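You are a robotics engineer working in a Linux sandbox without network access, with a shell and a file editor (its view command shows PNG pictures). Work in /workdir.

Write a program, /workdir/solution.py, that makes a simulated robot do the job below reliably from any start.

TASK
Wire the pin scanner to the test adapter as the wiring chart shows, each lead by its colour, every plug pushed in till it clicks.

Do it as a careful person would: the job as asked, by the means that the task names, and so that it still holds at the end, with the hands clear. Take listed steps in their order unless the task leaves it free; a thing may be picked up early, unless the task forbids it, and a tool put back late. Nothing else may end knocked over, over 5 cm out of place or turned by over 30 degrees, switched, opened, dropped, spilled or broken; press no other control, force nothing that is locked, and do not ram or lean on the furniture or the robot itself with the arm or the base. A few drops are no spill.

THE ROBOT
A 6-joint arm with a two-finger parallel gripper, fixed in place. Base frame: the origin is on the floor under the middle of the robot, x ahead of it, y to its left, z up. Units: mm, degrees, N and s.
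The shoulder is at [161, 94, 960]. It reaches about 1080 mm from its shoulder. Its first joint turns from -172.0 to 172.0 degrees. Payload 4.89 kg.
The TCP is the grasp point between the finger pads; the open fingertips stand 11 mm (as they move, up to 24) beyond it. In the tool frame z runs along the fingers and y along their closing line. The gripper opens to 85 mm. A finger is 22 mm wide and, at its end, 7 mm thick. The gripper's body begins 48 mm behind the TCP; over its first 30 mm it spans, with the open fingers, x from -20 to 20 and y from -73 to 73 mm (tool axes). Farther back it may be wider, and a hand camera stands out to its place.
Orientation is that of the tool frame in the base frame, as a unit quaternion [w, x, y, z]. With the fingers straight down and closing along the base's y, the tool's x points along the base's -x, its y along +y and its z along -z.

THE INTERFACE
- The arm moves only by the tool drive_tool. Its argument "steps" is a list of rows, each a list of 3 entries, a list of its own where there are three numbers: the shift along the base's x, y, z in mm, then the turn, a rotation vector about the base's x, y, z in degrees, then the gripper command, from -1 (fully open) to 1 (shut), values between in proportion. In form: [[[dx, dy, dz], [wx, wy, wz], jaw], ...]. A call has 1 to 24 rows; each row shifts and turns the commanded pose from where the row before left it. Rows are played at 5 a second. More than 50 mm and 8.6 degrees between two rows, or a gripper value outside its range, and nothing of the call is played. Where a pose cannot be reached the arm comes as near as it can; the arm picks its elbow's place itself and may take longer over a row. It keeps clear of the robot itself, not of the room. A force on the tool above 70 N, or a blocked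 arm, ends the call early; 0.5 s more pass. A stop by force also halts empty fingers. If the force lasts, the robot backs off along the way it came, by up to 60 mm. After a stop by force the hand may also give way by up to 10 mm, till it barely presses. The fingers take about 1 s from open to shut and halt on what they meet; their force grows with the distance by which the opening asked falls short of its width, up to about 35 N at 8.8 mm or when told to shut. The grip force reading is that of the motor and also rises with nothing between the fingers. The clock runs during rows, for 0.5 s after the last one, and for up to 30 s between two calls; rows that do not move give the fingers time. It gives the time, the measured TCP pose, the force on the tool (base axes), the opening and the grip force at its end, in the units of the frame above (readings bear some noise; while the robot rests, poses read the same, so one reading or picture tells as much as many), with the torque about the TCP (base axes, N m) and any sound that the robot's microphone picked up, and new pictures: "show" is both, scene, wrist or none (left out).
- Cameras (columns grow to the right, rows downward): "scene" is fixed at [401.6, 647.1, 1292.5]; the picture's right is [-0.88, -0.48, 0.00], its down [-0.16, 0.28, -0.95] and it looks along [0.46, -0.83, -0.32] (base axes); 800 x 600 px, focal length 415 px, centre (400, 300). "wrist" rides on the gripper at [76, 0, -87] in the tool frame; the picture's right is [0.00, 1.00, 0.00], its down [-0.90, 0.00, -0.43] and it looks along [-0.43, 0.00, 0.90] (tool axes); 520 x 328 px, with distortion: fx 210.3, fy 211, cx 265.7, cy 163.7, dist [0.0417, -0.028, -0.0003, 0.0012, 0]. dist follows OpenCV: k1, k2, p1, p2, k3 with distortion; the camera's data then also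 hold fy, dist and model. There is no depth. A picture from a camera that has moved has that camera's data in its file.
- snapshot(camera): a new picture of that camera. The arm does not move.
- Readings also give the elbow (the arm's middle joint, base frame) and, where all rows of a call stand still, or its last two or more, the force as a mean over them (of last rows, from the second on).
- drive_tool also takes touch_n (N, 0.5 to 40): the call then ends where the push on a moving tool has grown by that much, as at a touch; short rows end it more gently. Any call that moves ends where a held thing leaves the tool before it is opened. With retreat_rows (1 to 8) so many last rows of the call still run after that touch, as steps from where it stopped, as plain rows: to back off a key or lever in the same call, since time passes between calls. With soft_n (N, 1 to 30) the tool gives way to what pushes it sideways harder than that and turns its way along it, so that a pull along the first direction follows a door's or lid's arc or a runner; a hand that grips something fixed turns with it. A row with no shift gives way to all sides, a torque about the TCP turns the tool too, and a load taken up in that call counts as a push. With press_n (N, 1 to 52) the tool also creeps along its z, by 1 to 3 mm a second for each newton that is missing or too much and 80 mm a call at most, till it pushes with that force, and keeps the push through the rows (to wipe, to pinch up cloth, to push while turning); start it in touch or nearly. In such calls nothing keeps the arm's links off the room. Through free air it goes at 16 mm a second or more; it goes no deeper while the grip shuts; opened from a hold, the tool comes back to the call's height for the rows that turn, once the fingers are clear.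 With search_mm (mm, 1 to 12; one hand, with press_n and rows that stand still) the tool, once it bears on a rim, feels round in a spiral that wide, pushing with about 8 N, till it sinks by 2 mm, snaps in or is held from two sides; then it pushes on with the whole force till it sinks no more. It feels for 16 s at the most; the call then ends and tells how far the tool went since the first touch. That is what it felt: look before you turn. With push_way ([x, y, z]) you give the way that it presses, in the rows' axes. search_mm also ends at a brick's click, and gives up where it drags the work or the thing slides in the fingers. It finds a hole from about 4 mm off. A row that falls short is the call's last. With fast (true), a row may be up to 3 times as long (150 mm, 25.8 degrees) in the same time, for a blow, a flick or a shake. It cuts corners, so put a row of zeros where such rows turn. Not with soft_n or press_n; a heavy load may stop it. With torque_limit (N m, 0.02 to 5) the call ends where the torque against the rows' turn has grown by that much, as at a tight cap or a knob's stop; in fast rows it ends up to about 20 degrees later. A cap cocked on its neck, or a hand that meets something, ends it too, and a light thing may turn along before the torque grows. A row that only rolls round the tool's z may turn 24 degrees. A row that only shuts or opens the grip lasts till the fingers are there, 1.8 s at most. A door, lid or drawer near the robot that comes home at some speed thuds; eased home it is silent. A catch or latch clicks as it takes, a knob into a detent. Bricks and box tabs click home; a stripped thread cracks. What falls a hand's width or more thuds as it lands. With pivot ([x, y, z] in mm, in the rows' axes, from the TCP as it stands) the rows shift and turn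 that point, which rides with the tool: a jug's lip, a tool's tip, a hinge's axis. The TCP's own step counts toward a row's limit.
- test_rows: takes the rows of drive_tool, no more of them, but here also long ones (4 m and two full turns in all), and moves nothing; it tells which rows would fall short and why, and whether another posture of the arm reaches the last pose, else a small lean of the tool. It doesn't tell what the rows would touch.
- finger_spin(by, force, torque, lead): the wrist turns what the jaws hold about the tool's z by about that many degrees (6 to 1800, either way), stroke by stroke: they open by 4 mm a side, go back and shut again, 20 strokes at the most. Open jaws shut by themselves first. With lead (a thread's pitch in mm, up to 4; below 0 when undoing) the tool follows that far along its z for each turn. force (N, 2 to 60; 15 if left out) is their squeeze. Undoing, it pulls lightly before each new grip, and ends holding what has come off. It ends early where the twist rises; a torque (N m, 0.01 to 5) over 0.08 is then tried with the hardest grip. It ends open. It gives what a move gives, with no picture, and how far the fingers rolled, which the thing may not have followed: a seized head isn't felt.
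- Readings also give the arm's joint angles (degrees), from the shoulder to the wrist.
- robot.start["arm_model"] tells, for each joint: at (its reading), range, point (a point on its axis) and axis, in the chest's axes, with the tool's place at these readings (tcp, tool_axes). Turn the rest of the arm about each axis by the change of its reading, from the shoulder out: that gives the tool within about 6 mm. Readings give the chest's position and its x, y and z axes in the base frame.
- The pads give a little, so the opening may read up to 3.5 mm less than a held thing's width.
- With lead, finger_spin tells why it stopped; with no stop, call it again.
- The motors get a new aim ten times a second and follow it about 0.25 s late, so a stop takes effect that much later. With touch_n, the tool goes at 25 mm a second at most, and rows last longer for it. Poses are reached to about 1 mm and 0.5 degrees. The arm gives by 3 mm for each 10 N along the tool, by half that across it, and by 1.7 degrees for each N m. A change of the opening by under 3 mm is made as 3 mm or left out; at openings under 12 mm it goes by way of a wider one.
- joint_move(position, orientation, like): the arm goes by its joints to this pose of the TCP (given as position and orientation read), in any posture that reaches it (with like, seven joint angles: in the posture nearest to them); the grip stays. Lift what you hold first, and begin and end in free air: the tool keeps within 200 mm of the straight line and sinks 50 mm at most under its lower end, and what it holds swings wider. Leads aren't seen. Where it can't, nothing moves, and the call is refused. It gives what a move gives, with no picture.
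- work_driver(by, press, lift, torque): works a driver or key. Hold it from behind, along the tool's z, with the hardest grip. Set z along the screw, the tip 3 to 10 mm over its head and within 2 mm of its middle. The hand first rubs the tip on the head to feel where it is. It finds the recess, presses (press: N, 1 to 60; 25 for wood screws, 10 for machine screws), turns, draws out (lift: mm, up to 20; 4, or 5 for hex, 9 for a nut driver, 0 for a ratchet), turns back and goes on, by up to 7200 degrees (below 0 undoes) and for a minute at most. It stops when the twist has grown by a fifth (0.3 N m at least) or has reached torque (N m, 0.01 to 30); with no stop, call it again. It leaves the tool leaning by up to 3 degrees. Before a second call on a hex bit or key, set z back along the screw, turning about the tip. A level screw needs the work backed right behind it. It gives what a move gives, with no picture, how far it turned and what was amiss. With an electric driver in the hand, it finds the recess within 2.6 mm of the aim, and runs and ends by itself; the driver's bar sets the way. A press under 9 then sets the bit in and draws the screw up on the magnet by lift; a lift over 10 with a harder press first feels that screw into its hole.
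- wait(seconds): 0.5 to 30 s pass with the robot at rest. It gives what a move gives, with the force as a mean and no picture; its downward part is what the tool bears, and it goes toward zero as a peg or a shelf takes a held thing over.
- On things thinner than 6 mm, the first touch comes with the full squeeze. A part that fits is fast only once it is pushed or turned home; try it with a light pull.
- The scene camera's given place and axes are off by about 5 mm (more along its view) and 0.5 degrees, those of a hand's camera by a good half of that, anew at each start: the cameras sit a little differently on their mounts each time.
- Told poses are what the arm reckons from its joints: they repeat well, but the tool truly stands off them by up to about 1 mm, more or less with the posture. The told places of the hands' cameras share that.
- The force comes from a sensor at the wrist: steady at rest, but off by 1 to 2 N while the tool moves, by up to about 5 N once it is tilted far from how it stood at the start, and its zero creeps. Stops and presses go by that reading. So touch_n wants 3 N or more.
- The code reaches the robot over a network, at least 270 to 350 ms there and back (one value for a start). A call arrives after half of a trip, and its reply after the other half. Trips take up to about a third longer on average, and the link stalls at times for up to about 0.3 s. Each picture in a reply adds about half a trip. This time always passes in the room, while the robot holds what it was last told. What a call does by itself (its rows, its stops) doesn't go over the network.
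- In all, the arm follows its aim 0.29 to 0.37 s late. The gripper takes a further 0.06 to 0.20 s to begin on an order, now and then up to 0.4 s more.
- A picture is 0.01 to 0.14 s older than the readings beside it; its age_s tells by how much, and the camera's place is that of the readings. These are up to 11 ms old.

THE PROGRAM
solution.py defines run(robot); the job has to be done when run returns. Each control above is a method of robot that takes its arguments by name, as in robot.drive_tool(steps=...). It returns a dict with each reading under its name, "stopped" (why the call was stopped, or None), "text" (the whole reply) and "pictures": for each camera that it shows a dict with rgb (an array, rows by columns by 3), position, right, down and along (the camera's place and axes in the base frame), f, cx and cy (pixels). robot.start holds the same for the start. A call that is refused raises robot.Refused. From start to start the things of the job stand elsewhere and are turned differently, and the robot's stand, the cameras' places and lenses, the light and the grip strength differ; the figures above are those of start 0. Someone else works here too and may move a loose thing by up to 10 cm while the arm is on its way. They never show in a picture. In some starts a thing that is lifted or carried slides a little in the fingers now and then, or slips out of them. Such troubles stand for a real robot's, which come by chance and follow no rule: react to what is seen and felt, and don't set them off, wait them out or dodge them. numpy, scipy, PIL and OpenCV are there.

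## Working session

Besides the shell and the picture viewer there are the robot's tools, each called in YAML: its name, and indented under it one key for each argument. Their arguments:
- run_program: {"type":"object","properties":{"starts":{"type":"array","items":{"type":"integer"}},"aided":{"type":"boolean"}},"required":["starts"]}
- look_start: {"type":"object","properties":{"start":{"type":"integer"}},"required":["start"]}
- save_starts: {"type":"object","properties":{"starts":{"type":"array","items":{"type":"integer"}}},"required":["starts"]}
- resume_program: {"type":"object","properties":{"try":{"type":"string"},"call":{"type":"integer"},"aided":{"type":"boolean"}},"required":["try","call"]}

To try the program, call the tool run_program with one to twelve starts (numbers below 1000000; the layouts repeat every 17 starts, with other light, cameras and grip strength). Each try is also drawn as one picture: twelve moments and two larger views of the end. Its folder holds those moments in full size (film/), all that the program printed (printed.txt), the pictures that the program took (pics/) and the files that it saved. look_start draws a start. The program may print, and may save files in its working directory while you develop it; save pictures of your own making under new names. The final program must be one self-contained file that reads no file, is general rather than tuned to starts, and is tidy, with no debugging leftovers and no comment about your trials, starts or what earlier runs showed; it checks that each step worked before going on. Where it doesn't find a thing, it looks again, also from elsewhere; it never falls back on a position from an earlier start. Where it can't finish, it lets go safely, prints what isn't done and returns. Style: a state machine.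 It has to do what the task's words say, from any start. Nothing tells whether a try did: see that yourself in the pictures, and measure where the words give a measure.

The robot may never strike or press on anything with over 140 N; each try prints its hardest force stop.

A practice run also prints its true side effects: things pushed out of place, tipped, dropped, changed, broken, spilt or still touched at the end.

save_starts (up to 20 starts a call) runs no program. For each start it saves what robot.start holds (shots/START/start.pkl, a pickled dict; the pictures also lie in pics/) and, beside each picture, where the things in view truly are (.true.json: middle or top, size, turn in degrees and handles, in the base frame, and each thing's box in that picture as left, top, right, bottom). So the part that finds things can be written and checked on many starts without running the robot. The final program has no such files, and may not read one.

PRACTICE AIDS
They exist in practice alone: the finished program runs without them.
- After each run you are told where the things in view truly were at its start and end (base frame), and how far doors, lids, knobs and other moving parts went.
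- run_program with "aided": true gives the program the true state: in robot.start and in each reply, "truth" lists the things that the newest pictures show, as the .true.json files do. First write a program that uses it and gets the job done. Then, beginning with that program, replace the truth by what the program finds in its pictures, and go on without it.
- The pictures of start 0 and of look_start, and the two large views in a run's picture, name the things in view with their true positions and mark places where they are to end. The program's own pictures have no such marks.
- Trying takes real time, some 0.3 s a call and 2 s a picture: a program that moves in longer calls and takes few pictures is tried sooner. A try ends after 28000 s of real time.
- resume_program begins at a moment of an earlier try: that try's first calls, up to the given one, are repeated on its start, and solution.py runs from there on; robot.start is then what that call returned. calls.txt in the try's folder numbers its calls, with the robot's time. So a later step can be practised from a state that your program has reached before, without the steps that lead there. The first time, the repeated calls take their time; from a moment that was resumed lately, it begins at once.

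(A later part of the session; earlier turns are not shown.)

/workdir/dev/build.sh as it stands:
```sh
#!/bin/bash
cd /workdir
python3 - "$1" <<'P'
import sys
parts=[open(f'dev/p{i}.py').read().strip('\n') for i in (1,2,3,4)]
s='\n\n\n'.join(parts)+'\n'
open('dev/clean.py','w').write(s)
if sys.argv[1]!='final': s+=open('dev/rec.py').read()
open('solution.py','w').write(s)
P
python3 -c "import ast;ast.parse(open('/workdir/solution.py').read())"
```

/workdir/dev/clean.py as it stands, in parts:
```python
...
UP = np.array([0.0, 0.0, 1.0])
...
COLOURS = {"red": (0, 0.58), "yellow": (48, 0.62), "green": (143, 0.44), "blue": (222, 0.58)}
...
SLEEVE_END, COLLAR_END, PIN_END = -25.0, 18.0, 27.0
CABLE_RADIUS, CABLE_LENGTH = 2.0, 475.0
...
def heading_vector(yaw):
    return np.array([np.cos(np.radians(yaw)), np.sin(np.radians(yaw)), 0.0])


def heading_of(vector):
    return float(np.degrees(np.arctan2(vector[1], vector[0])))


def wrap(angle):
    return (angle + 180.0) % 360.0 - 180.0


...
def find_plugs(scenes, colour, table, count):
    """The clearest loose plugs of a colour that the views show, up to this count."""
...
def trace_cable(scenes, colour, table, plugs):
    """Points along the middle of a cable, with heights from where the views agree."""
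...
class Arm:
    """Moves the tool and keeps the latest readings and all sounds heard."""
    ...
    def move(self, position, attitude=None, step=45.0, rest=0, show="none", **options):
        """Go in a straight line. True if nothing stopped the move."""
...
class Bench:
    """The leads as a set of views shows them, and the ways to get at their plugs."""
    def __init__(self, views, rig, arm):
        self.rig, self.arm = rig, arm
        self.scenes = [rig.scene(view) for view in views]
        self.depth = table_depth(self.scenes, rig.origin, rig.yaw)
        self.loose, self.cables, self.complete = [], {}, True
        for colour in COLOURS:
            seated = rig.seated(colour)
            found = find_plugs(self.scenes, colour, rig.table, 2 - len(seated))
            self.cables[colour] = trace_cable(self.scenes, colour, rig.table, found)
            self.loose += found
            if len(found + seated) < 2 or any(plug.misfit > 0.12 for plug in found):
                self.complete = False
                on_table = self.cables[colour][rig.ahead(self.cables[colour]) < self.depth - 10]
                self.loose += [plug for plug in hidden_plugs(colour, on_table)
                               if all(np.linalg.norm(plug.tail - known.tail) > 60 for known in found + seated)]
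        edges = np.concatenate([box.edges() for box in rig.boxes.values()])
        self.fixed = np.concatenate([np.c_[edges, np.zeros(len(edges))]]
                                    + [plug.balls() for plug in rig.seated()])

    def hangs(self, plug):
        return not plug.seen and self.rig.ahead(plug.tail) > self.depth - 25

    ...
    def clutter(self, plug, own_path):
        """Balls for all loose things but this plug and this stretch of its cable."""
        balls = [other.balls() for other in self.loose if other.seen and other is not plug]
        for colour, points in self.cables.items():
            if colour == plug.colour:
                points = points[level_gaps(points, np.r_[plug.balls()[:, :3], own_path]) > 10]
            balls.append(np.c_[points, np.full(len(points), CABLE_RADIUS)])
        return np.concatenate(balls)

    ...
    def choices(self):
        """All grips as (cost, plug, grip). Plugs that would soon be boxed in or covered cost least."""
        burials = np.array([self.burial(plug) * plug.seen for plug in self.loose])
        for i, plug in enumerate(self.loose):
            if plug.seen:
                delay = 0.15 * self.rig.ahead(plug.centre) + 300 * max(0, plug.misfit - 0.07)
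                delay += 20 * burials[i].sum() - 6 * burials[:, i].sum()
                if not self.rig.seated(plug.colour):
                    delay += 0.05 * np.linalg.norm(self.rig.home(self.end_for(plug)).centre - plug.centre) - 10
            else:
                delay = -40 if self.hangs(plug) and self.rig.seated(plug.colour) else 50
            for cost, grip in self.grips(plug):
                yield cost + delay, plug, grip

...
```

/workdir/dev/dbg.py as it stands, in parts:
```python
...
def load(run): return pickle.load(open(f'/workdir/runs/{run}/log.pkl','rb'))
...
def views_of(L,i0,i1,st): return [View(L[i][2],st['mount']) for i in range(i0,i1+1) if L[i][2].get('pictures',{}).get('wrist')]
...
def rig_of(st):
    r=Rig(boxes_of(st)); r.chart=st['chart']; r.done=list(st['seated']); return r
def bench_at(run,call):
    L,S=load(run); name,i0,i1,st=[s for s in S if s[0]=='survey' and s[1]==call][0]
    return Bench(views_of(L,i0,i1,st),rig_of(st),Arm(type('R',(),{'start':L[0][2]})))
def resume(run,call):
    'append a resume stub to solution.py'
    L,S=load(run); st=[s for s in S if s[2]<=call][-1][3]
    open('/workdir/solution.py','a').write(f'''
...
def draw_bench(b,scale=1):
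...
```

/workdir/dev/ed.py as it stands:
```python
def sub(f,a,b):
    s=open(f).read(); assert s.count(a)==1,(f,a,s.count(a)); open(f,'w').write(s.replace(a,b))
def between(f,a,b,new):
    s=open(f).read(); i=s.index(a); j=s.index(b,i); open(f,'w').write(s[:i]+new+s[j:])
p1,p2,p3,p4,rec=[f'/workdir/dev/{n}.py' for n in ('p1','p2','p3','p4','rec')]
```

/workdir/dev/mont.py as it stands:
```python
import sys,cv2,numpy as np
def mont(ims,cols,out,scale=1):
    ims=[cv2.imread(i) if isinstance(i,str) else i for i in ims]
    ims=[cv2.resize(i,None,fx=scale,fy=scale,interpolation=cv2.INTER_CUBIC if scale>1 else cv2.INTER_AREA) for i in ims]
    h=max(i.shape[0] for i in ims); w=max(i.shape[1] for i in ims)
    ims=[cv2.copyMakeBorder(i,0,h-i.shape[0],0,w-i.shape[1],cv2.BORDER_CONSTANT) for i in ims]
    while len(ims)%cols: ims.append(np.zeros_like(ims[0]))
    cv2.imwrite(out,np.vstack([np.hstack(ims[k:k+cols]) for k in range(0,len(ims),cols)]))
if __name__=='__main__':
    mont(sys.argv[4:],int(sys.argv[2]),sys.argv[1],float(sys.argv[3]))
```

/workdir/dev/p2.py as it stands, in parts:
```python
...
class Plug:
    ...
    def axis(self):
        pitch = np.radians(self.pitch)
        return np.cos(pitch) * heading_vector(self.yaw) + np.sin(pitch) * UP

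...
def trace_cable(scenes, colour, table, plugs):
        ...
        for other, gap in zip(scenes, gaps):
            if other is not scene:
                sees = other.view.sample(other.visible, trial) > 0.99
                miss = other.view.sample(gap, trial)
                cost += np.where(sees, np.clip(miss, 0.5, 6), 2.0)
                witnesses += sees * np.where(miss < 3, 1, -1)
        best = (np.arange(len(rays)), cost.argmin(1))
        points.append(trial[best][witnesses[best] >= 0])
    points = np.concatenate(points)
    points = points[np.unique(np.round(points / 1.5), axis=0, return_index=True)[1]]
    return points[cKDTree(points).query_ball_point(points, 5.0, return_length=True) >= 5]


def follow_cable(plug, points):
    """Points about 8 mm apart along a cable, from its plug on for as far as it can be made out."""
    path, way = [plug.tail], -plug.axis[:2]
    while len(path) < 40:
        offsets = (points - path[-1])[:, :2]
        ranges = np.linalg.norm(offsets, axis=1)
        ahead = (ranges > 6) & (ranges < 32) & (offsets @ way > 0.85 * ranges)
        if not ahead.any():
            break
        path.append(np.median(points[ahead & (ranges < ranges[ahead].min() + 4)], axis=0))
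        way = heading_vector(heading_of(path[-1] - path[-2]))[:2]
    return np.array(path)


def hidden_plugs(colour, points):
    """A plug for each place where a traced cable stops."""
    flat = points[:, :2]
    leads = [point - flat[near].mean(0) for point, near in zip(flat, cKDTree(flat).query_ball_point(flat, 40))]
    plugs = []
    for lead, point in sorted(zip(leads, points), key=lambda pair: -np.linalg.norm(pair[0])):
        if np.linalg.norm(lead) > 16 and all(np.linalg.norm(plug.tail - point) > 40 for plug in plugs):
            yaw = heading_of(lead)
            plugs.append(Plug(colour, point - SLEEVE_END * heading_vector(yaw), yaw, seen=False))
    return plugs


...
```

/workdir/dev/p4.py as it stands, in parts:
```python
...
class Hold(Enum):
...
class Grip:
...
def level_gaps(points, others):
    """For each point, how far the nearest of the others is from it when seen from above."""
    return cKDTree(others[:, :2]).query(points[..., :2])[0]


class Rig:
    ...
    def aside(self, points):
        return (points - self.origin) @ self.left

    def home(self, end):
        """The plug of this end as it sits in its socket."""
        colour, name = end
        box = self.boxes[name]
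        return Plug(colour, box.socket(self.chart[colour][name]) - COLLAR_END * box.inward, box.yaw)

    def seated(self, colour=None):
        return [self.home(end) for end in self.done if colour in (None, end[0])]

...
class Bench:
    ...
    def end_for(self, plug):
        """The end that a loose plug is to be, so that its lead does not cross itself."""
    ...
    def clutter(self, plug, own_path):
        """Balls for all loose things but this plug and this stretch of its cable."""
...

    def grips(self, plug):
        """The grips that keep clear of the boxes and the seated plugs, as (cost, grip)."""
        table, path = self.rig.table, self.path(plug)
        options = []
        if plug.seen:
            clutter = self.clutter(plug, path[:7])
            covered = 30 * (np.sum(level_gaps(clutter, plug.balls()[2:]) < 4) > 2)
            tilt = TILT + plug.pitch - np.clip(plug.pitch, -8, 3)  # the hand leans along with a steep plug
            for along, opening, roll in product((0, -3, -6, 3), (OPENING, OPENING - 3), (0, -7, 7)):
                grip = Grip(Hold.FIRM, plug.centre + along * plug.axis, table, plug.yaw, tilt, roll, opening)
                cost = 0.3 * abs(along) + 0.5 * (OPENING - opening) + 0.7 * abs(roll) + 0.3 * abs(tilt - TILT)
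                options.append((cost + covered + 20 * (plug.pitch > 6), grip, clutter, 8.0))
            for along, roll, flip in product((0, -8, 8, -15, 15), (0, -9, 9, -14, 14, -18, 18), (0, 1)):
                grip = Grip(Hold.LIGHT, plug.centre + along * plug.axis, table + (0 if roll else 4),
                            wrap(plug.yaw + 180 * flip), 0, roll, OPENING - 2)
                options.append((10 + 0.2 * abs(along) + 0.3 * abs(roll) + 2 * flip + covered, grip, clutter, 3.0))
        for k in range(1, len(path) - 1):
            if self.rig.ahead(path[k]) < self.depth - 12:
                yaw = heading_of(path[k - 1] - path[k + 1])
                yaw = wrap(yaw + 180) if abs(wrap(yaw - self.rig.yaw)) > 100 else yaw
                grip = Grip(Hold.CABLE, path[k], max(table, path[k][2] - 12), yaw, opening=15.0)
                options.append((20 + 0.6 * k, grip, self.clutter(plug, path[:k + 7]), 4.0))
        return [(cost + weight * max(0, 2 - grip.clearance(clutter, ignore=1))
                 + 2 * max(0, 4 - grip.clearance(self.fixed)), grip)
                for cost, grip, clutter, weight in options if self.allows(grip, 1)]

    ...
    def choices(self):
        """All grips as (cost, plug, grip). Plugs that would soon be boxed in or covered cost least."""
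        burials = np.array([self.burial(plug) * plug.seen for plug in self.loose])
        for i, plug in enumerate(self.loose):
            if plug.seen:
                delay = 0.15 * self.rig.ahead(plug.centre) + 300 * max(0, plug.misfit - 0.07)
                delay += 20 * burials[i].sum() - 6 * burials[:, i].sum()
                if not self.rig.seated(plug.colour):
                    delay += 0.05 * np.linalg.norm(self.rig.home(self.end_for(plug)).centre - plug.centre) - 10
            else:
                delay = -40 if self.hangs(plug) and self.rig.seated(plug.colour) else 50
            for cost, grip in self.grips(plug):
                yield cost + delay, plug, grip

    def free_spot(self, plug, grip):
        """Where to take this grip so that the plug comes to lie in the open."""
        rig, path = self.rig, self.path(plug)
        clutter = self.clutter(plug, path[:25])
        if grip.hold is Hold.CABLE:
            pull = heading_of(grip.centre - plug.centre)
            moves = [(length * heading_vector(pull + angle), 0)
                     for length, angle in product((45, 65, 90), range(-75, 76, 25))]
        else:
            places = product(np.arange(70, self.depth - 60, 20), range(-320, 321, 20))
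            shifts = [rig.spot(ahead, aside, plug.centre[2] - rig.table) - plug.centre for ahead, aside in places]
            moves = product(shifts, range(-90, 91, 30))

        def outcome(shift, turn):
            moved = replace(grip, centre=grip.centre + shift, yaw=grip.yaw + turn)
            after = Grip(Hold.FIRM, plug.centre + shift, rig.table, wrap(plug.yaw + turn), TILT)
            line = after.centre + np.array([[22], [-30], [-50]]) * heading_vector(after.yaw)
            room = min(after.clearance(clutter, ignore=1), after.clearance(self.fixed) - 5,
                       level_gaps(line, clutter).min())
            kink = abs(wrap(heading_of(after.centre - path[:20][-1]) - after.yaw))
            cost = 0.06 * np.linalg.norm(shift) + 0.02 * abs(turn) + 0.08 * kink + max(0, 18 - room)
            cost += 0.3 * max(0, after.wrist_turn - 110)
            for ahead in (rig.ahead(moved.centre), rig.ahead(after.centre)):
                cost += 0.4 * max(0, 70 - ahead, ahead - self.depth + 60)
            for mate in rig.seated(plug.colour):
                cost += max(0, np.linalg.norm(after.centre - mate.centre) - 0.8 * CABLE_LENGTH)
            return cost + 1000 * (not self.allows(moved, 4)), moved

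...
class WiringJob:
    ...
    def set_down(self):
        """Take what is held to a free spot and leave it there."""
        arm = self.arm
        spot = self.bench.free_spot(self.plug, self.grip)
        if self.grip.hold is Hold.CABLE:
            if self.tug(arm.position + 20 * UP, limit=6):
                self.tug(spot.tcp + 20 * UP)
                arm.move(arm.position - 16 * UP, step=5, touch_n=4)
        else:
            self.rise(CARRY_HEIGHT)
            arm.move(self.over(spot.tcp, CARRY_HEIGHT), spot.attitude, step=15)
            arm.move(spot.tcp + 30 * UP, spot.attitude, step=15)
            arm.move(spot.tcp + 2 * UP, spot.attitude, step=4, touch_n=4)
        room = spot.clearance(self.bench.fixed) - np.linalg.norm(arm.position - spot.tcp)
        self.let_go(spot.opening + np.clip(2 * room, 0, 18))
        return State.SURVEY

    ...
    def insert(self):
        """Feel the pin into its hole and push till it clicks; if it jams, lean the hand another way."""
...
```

View /workdir/v/a.png

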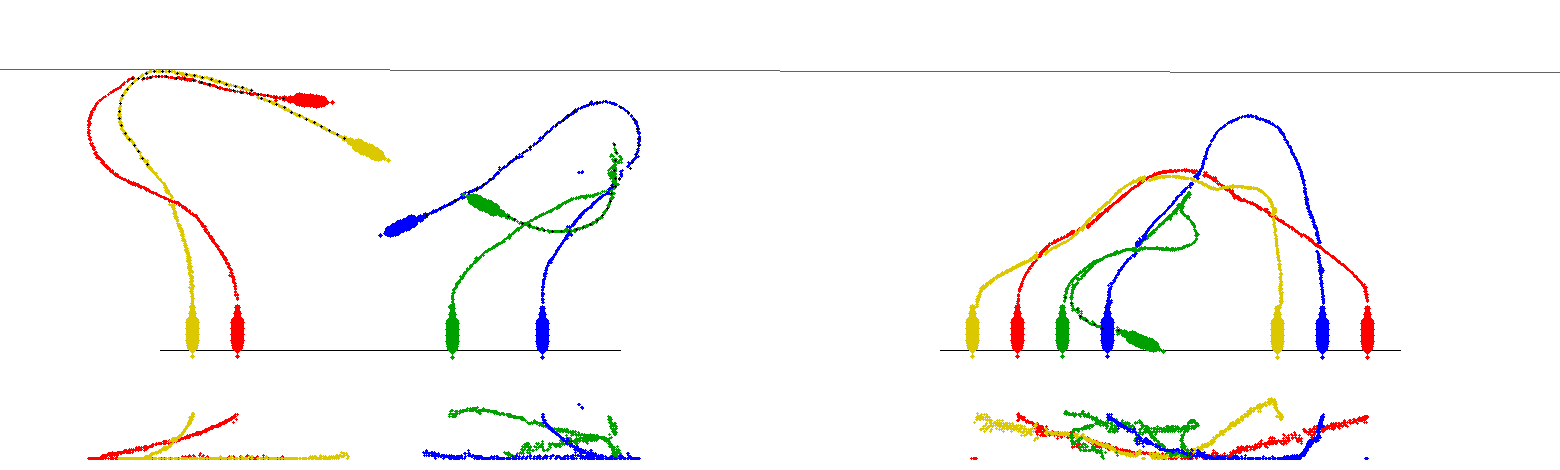

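View /workdir/v/b.png

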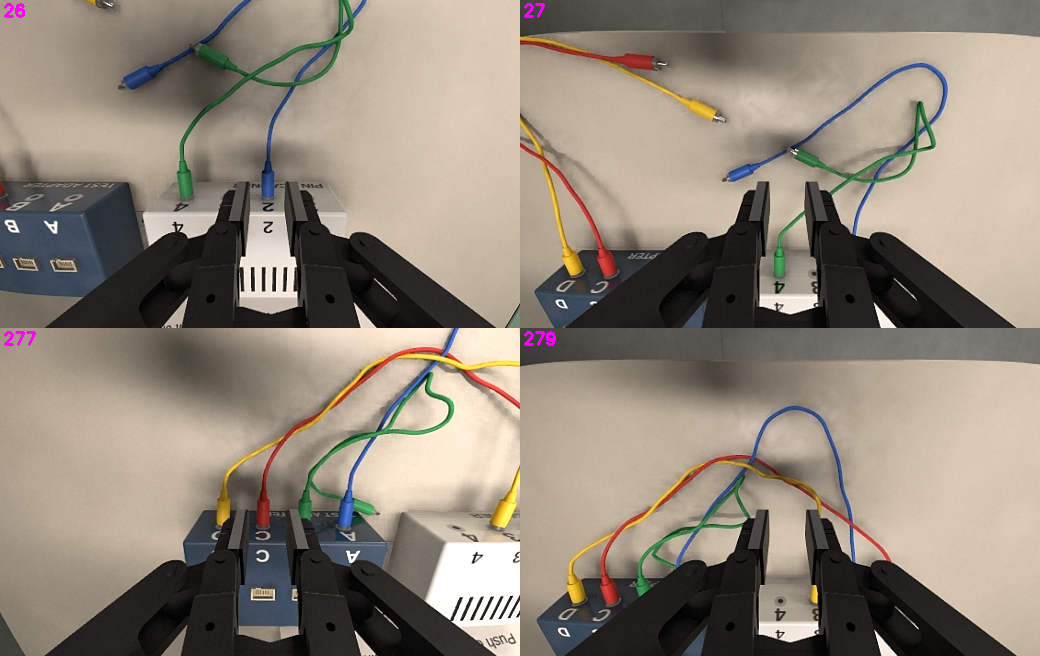

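```bash
cd /workdir/dev; cp p2.py /tmp/p2_old.py; cp p4.py /tmp/p4_old.py; python3 - <<'E'
from ed import *
between(p2,"def follow_cable(","def hidden_plugs(",'''def thin_out(points, cell):
    return points[np.unique(np.round(points / cell), axis=0, return_index=True)[1]]


def follow_cable(plug, points):
    """Points about 8 mm apart along a cable, from its plug on for as far as it can be made out."""
    path, way = [plug.tail], -plug.axis[:2]
    while len(path) < 40:
        offsets = points - path[-1]
        ranges, forward = np.linalg.norm(offsets[:, :2], axis=1), offsets[:, :2] @ way
        near = (ranges > 6) & (ranges < 32) & (np.abs(offsets[:, 2]) < 12 + 0.4 * ranges)
        ahead = near & (forward > 0.85 * ranges)
        if not ahead.any():
            ahead = near & (forward > 0.5 * ranges) & (ranges < 16)
        if not ahead.any():
            break
        path.append(np.median(points[ahead & (ranges < ranges[ahead].min() + 4)], axis=0))
        way = heading_vector(heading_of(path[-1] - path[-2]))[:2]
    return np.array(path)


''')
sub(p2,'''    points = np.concatenate(points)
    points = points[np.unique(np.round(points / 1.5), axis=0, return_index=True)[1]]
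''','''    points = thin_out(np.concatenate(points), 1.5)
''')
sub(p4,'''        for k in range(1, len(path) - 1):
            if self.rig.ahead(path[k]) < self.depth - 12:
                yaw = heading_of(path[k - 1] - path[k + 1])
                yaw = wrap(yaw + 180) if abs(wrap(yaw - self.rig.yaw)) > 100 else yaw
                grip = Grip(Hold.CABLE, path[k], max(table, path[k][2] - 12), yaw, opening=15.0)
                options.append((20 + 0.6 * k, grip, self.clutter(plug, path[:k + 7]), 4.0))
''','''        for cost, point, yaw, stretch in self.cable_places(plug, path):
            if self.rig.ahead(point) < self.depth - 12:
                yaw = wrap(yaw + 180) if abs(wrap(yaw - self.rig.yaw)) > 100 else yaw
                grip = Grip(Hold.CABLE, point, max(table, point[2] - 12), yaw, opening=15.0)
                options.append((20 + cost, grip, self.clutter(plug, stretch), 4.0))
''')
sub(p4,'''    def grips(self, plug):''','''    def cable_places(self, plug, path):
        """Where a plug's cable may be held, as (cost, point, its heading there, the stretch held)."""
        for k in range(1, len(path) - 1):
            yield 0.6 * k, path[k], heading_of(path[k - 1] - path[k + 1]), path[:k + 7]
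        points = self.cables[plug.colour]
        for point in thin_out(points[level_gaps(points, path) > 10], 25):
            stretch = points[np.linalg.norm(points - point, axis=1) < 14]
            middle = stretch.mean(0)
            way = np.linalg.svd((stretch - middle)[:, :2])[2][0]
            if all(np.linalg.norm(middle - mate.tail) > 100 for mate in self.rig.seated(plug.colour)):
                yield 50 + 0.08 * np.linalg.norm(middle - plug.tail), middle, heading_of(way), stretch

    def grips(self, plug):''')
sub(p4,'''            pull = heading_of(grip.centre - plug.centre)
''','''            slack = 0.5 * (grip.centre - plug.tail) * [1, 1, 0]
            pull = heading_of(grip.centre - plug.centre)
''')
sub(p4,'''        else:
            places = product(''','''        else:
            slack = np.zeros(3)
            places = product(''')
sub(p4,"centre=grip.centre + shift, yaw","centre=grip.centre + shift + slack, yaw")
sub(p4,"(rig.ahead(moved.centre), rig.ahead(after.centre))","(rig.ahead(grip.centre + shift), rig.ahead(after.centre))")
sub(p4,'''                cost += max(0, np.linalg.norm(after.centre - mate.centre) - 0.8 * CABLE_LENGTH)
''','''                span = np.linalg.norm(moved.centre - mate.tail) + np.linalg.norm(grip.centre - plug.tail)
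                cost += max(0, span - 0.82 * CABLE_LENGTH)
''')
sub(p4,'''                arm.move(arm.position - 16 * UP, step=5, touch_n=4)
''','''                overhang = max(0, self.rig.ahead(arm.position) - self.bench.depth + 40)
                arm.move(arm.position + overhang * self.rig.inward - 16 * UP, step=5, touch_n=4)
''')
sub(p4,'''                    delay += 0.05 * np.linalg.norm(self.rig.home(self.end_for(plug)).centre - plug.centre) - 10
''','''                    delay += 0.05 * np.linalg.norm(self.rig.home(self.end_for(plug)).centre - plug.centre) - 10
                elif self.rig.ahead(plug.centre + PIN_END * plug.axis) > self.depth - 5:
                    delay -= 40
''')
sub(p4,"Plugs that would soon be boxed in or covered cost least.","Plugs about to be boxed in, covered or to fall cost least.")
E
cd ..; dev/build.sh; cat > /tmp/a.py <<'E'
import sys; sys.path.insert(0,'/workdir/dev')
from dbg import *
ims=[]
for run,call in (('013_start22',277),('013_start22',77),('011_start22',146),('011_start22',92),('010_start14',128),('011_start22',412)):
    b=bench_at(run,call); best={}
    C=list(b.choices())
    for c,p,g in C:
        k=(p.colour[0],g.hold.name[0],round(p.misfit,2)); best[k]=min(best.get(k,999),round(c))
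    print(best); im=draw_bench(b); c,p,g=min(C,key=lambda t:t[0]); s=b.free_spot(p,g); r=b.rig
    px=lambda q:(int((r.aside(q)+390)),int((350-r.ahead(q))))
    cv2.arrowedLine(im,px(g.centre),px(s.centre),(255,0,255),2); ims.append(im[:370,130:700])
mont(ims,3,'/workdir/v/a.png')
E
python3 /tmp/a.py
```

```text
{('g', 'C', 0.01): 26}
{('g', 'F', 0.12): 215, ('g', 'L', 0.12): 107, ('g', 'C', 0.12): 83, ('g', 'C', 0.0): 71}
{('r', 'F', 0.03): 92, ('r', 'L', 0.03): 81, ('r', 'C', 0.03): 49, ('g', 'C', 0.03): 37, ('b', 'F', 0.01): 37, ('b', 'L', 0.01): 47, ('b', 'C', 0.01): 70}
{('r', 'F', 0.04): 52, ('r', 'L', 0.04): 56, ('r', 'C', 0.04): 75, ('y', 'F', 0.01): 41, ('y', 'L', 0.01): 51, ('y', 'C', 0.01): 62, ('g', 'L', 0.01): 84, ('g', 'C', 0.01): 93, ('b', 'F', 0.02): 130, ('b', 'L', 0.02): 40, ('b', 'C', 0.02): 54}
{('b', 'F', 0.08): 160, ('b', 'L', 0.08): 92, ('b', 'C', 0.08): 44}
{('g', 'C', 0.05): 49}
```

View /workdir/v/a.png

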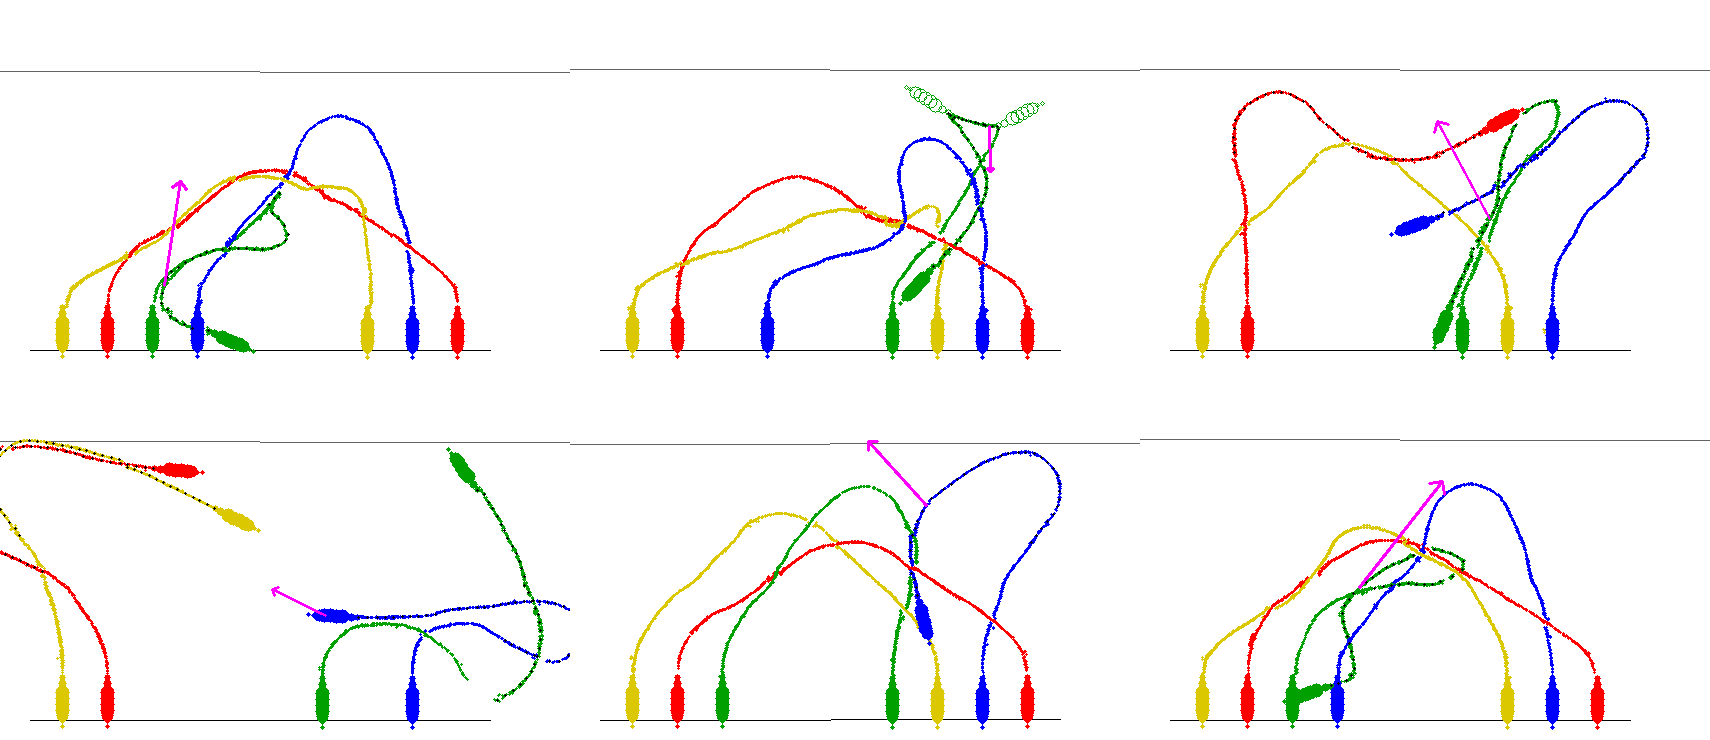

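```bash
cd /workdir/dev; cp clean.py /tmp/clean_prev.py; python3 - <<'E'
from ed import *
sub(p4,'''                points = points[level_gaps(points, np.r_[plug.balls()[:, :3], own_path]) > 10]
''','''                own = cKDTree(np.r_[plug.balls()[:, :3], own_path] * flatten)
                points = points[own.query(points * flatten)[0] > 10]
''')
sub(p4,'''        balls = [other.balls() for other''','''        flatten = np.array([1, 1, 0.7])  # traced heights are less sure than places
        balls = [other.balls() for other''')
between(p4,"                elif self.rig.ahead(plug.centre + PIN_END","            for cost, grip in self.grips(plug):",'''                elif self.rig.ahead(plug.centre + PIN_END * plug.axis) > self.depth - 15:
                    delay -= 50
            elif self.hangs(plug) and self.rig.seated(plug.colour):
                delay = -40 if plug.colour in self.lacking else 60
            else:
                delay = 50 if plug.colour in self.lacking else 80
''')
between(p4,"        self.loose, self.cables, self.complete","                on_table =",'''        self.loose, self.cables, self.complete = [], {}, True
        self.lacking = set()  # the colours of which a plug was not found
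        for colour in COLOURS:
            seated = rig.seated(colour)
            found = find_plugs(self.scenes, colour, rig.table, 2 - len(seated))
            self.cables[colour] = trace_cable(self.scenes, colour, rig.table, found)
            self.loose += found
            if len(found + seated) < 2:
                self.lacking.add(colour)
            if colour in self.lacking or any(plug.misfit > 0.12 for plug in found):
                self.complete = False
''')
E
cd ..; dev/build.sh; nproc; cat > /tmp/a.py <<'E'
import sys; sys.path.insert(0,'/workdir/dev'); sys.path.insert(0,'/tmp')
import os; os.environ['OMP_NUM_THREADS']='1'; os.environ['OPENBLAS_NUM_THREADS']='1'
from dbg import *
import glob
from multiprocessing import Pool
cv2.setNumThreads(1)
def job(run):
    L,S=load(run); out=[]; n=0; last=None
    for name,i0,i1,st in S:
        if name=='survey' and i1>=i0 and i0<230:
            b=Bench(views_of(L,i0,i1,st),rig_of(st),Arm(type('R',(),{'start':L[0][2]}))); n+=1
            t=time.time(); c,p,g=min(b.choices(),key=lambda t:t[0]-10*(b.end_for(t[1])==last))
            if g.hold.name!=st['grip'][0] or np.linalg.norm(g.centre-st['grip'][1])>20: out.append((i0,st['end'][0][0]+st['grip'][0][0],p.colour[0]+g.hold.name[0],round(c)))
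        last=st['end']
    return run,n,out
with Pool(4) as P:
    for r in P.imap(job,[d[5:] for d in sorted(glob.glob('runs/011*'))]): print(*r)
E
timeout 560 python3 /tmp/a.py; sed -n '381,384p' runs/013_start22/calls.txt; python3 -c "
import sys; sys.path.insert(0,'/workdir/dev')
from dbg import *
resume('013_start22',276)"
```

```text
2
011_start17 10 []
011_start18 9 []
011_start19 13 [(173, 'bC', 'bC', 43)]
011_start20 9 []
011_start21 14 [(158, 'bC', 'bC', 55), (189, 'bC', 'bC', 49)]
011_start22 15 [(9, 'bL', 'yF', 7), (92, 'bL', 'gL', 34), (146, 'gC', 'bF', 37), (167, 'gC', 'gL', 32), (181, 'gC', 'gC', 40), (195, 'gC', 'gC', 40), (206, 'bF', 'gC', 41), (223, 'gC', 'gC', 39)]
011_start23 11 []
011_start24 8 []
011_start25 10 []
011_start26 9 []
011_start27 11 [(26, 'bL', 'gF', 11)]
011_start28 12 []
381 1121.3 s drive_tool
382 1123.2 s drive_tool
383 1125.0 s drive_tool
384 1127.5 s drive_tool
```

resume_program:
  try: "013_start22"
  call: 382

```text
start 22: the program ran to its end; ended at 1519 s after 136 calls; force stops 0; side effects: none; picture: runs/014_start22/film.png
truly, at the start (base frame, mm): red lead middle [558.0, -245.0, 744.0]; red plug middle [550.0, -101.0, 747.0], turned -152.0 degrees; red plug middle [618.0, -111.0, 747.0], turned -38.0 degrees; blue lead middle [722.0, 163.0, 743.0]; blue plug middle [690.0, 23.0, 747.0], turned 1.0 degrees; blue plug middle [761.0, 20.0, 747.0], turned 177.0 degrees; yellow lead middle [570.0, -184.0, 743.0]; yellow plug middle [600.0, -42.0, 747.0], turned 149.0 degrees; yellow plug middle [667.0, -72.0, 747.0], turned 151.0 degrees; green lead middle [680.0, 301.0, 744.0]; green plug middle [578.0, 187.0, 747.0], turned -15.0 degrees; green plug middle [652.0, 163.0, 747.0], turned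 169.0 degrees
truly, at the end (base frame, mm): red lead middle [678.0, -2.0, 762.0]; red plug middle [783.0, 177.0, 785.0], turned -94.0 degrees; red plug middle [783.0, -172.0, 785.0], turned -98.0 degrees; blue lead middle [662.0, 47.0, 765.0]; blue plug middle [783.0, -82.0, 785.0], turned 31.0 degrees; blue plug middle [783.0, 133.0, 785.0], turned 91.0 degrees; yellow lead middle [676.0, -39.0, 770.0]; yellow plug middle [783.0, 87.0, 785.0], turned -157.0 degrees; yellow plug middle [783.0, -217.0, 785.0], turned 89.0 degrees; green lead middle [663.0, -18.0, 767.0]; green plug middle [783.0, -127.0, 785.0], turned -90.0 degrees; green plug middle [783.0, 42.0, 785.0], turned -90.0 degrees
All plugs have clicked home.
gC gC gC-miss g Pbs Pya Pra Pys Pba Prs Pga check8 t=1519
```

```bash
cd /workdir; dev/build.sh
```

```text
(no output)
```

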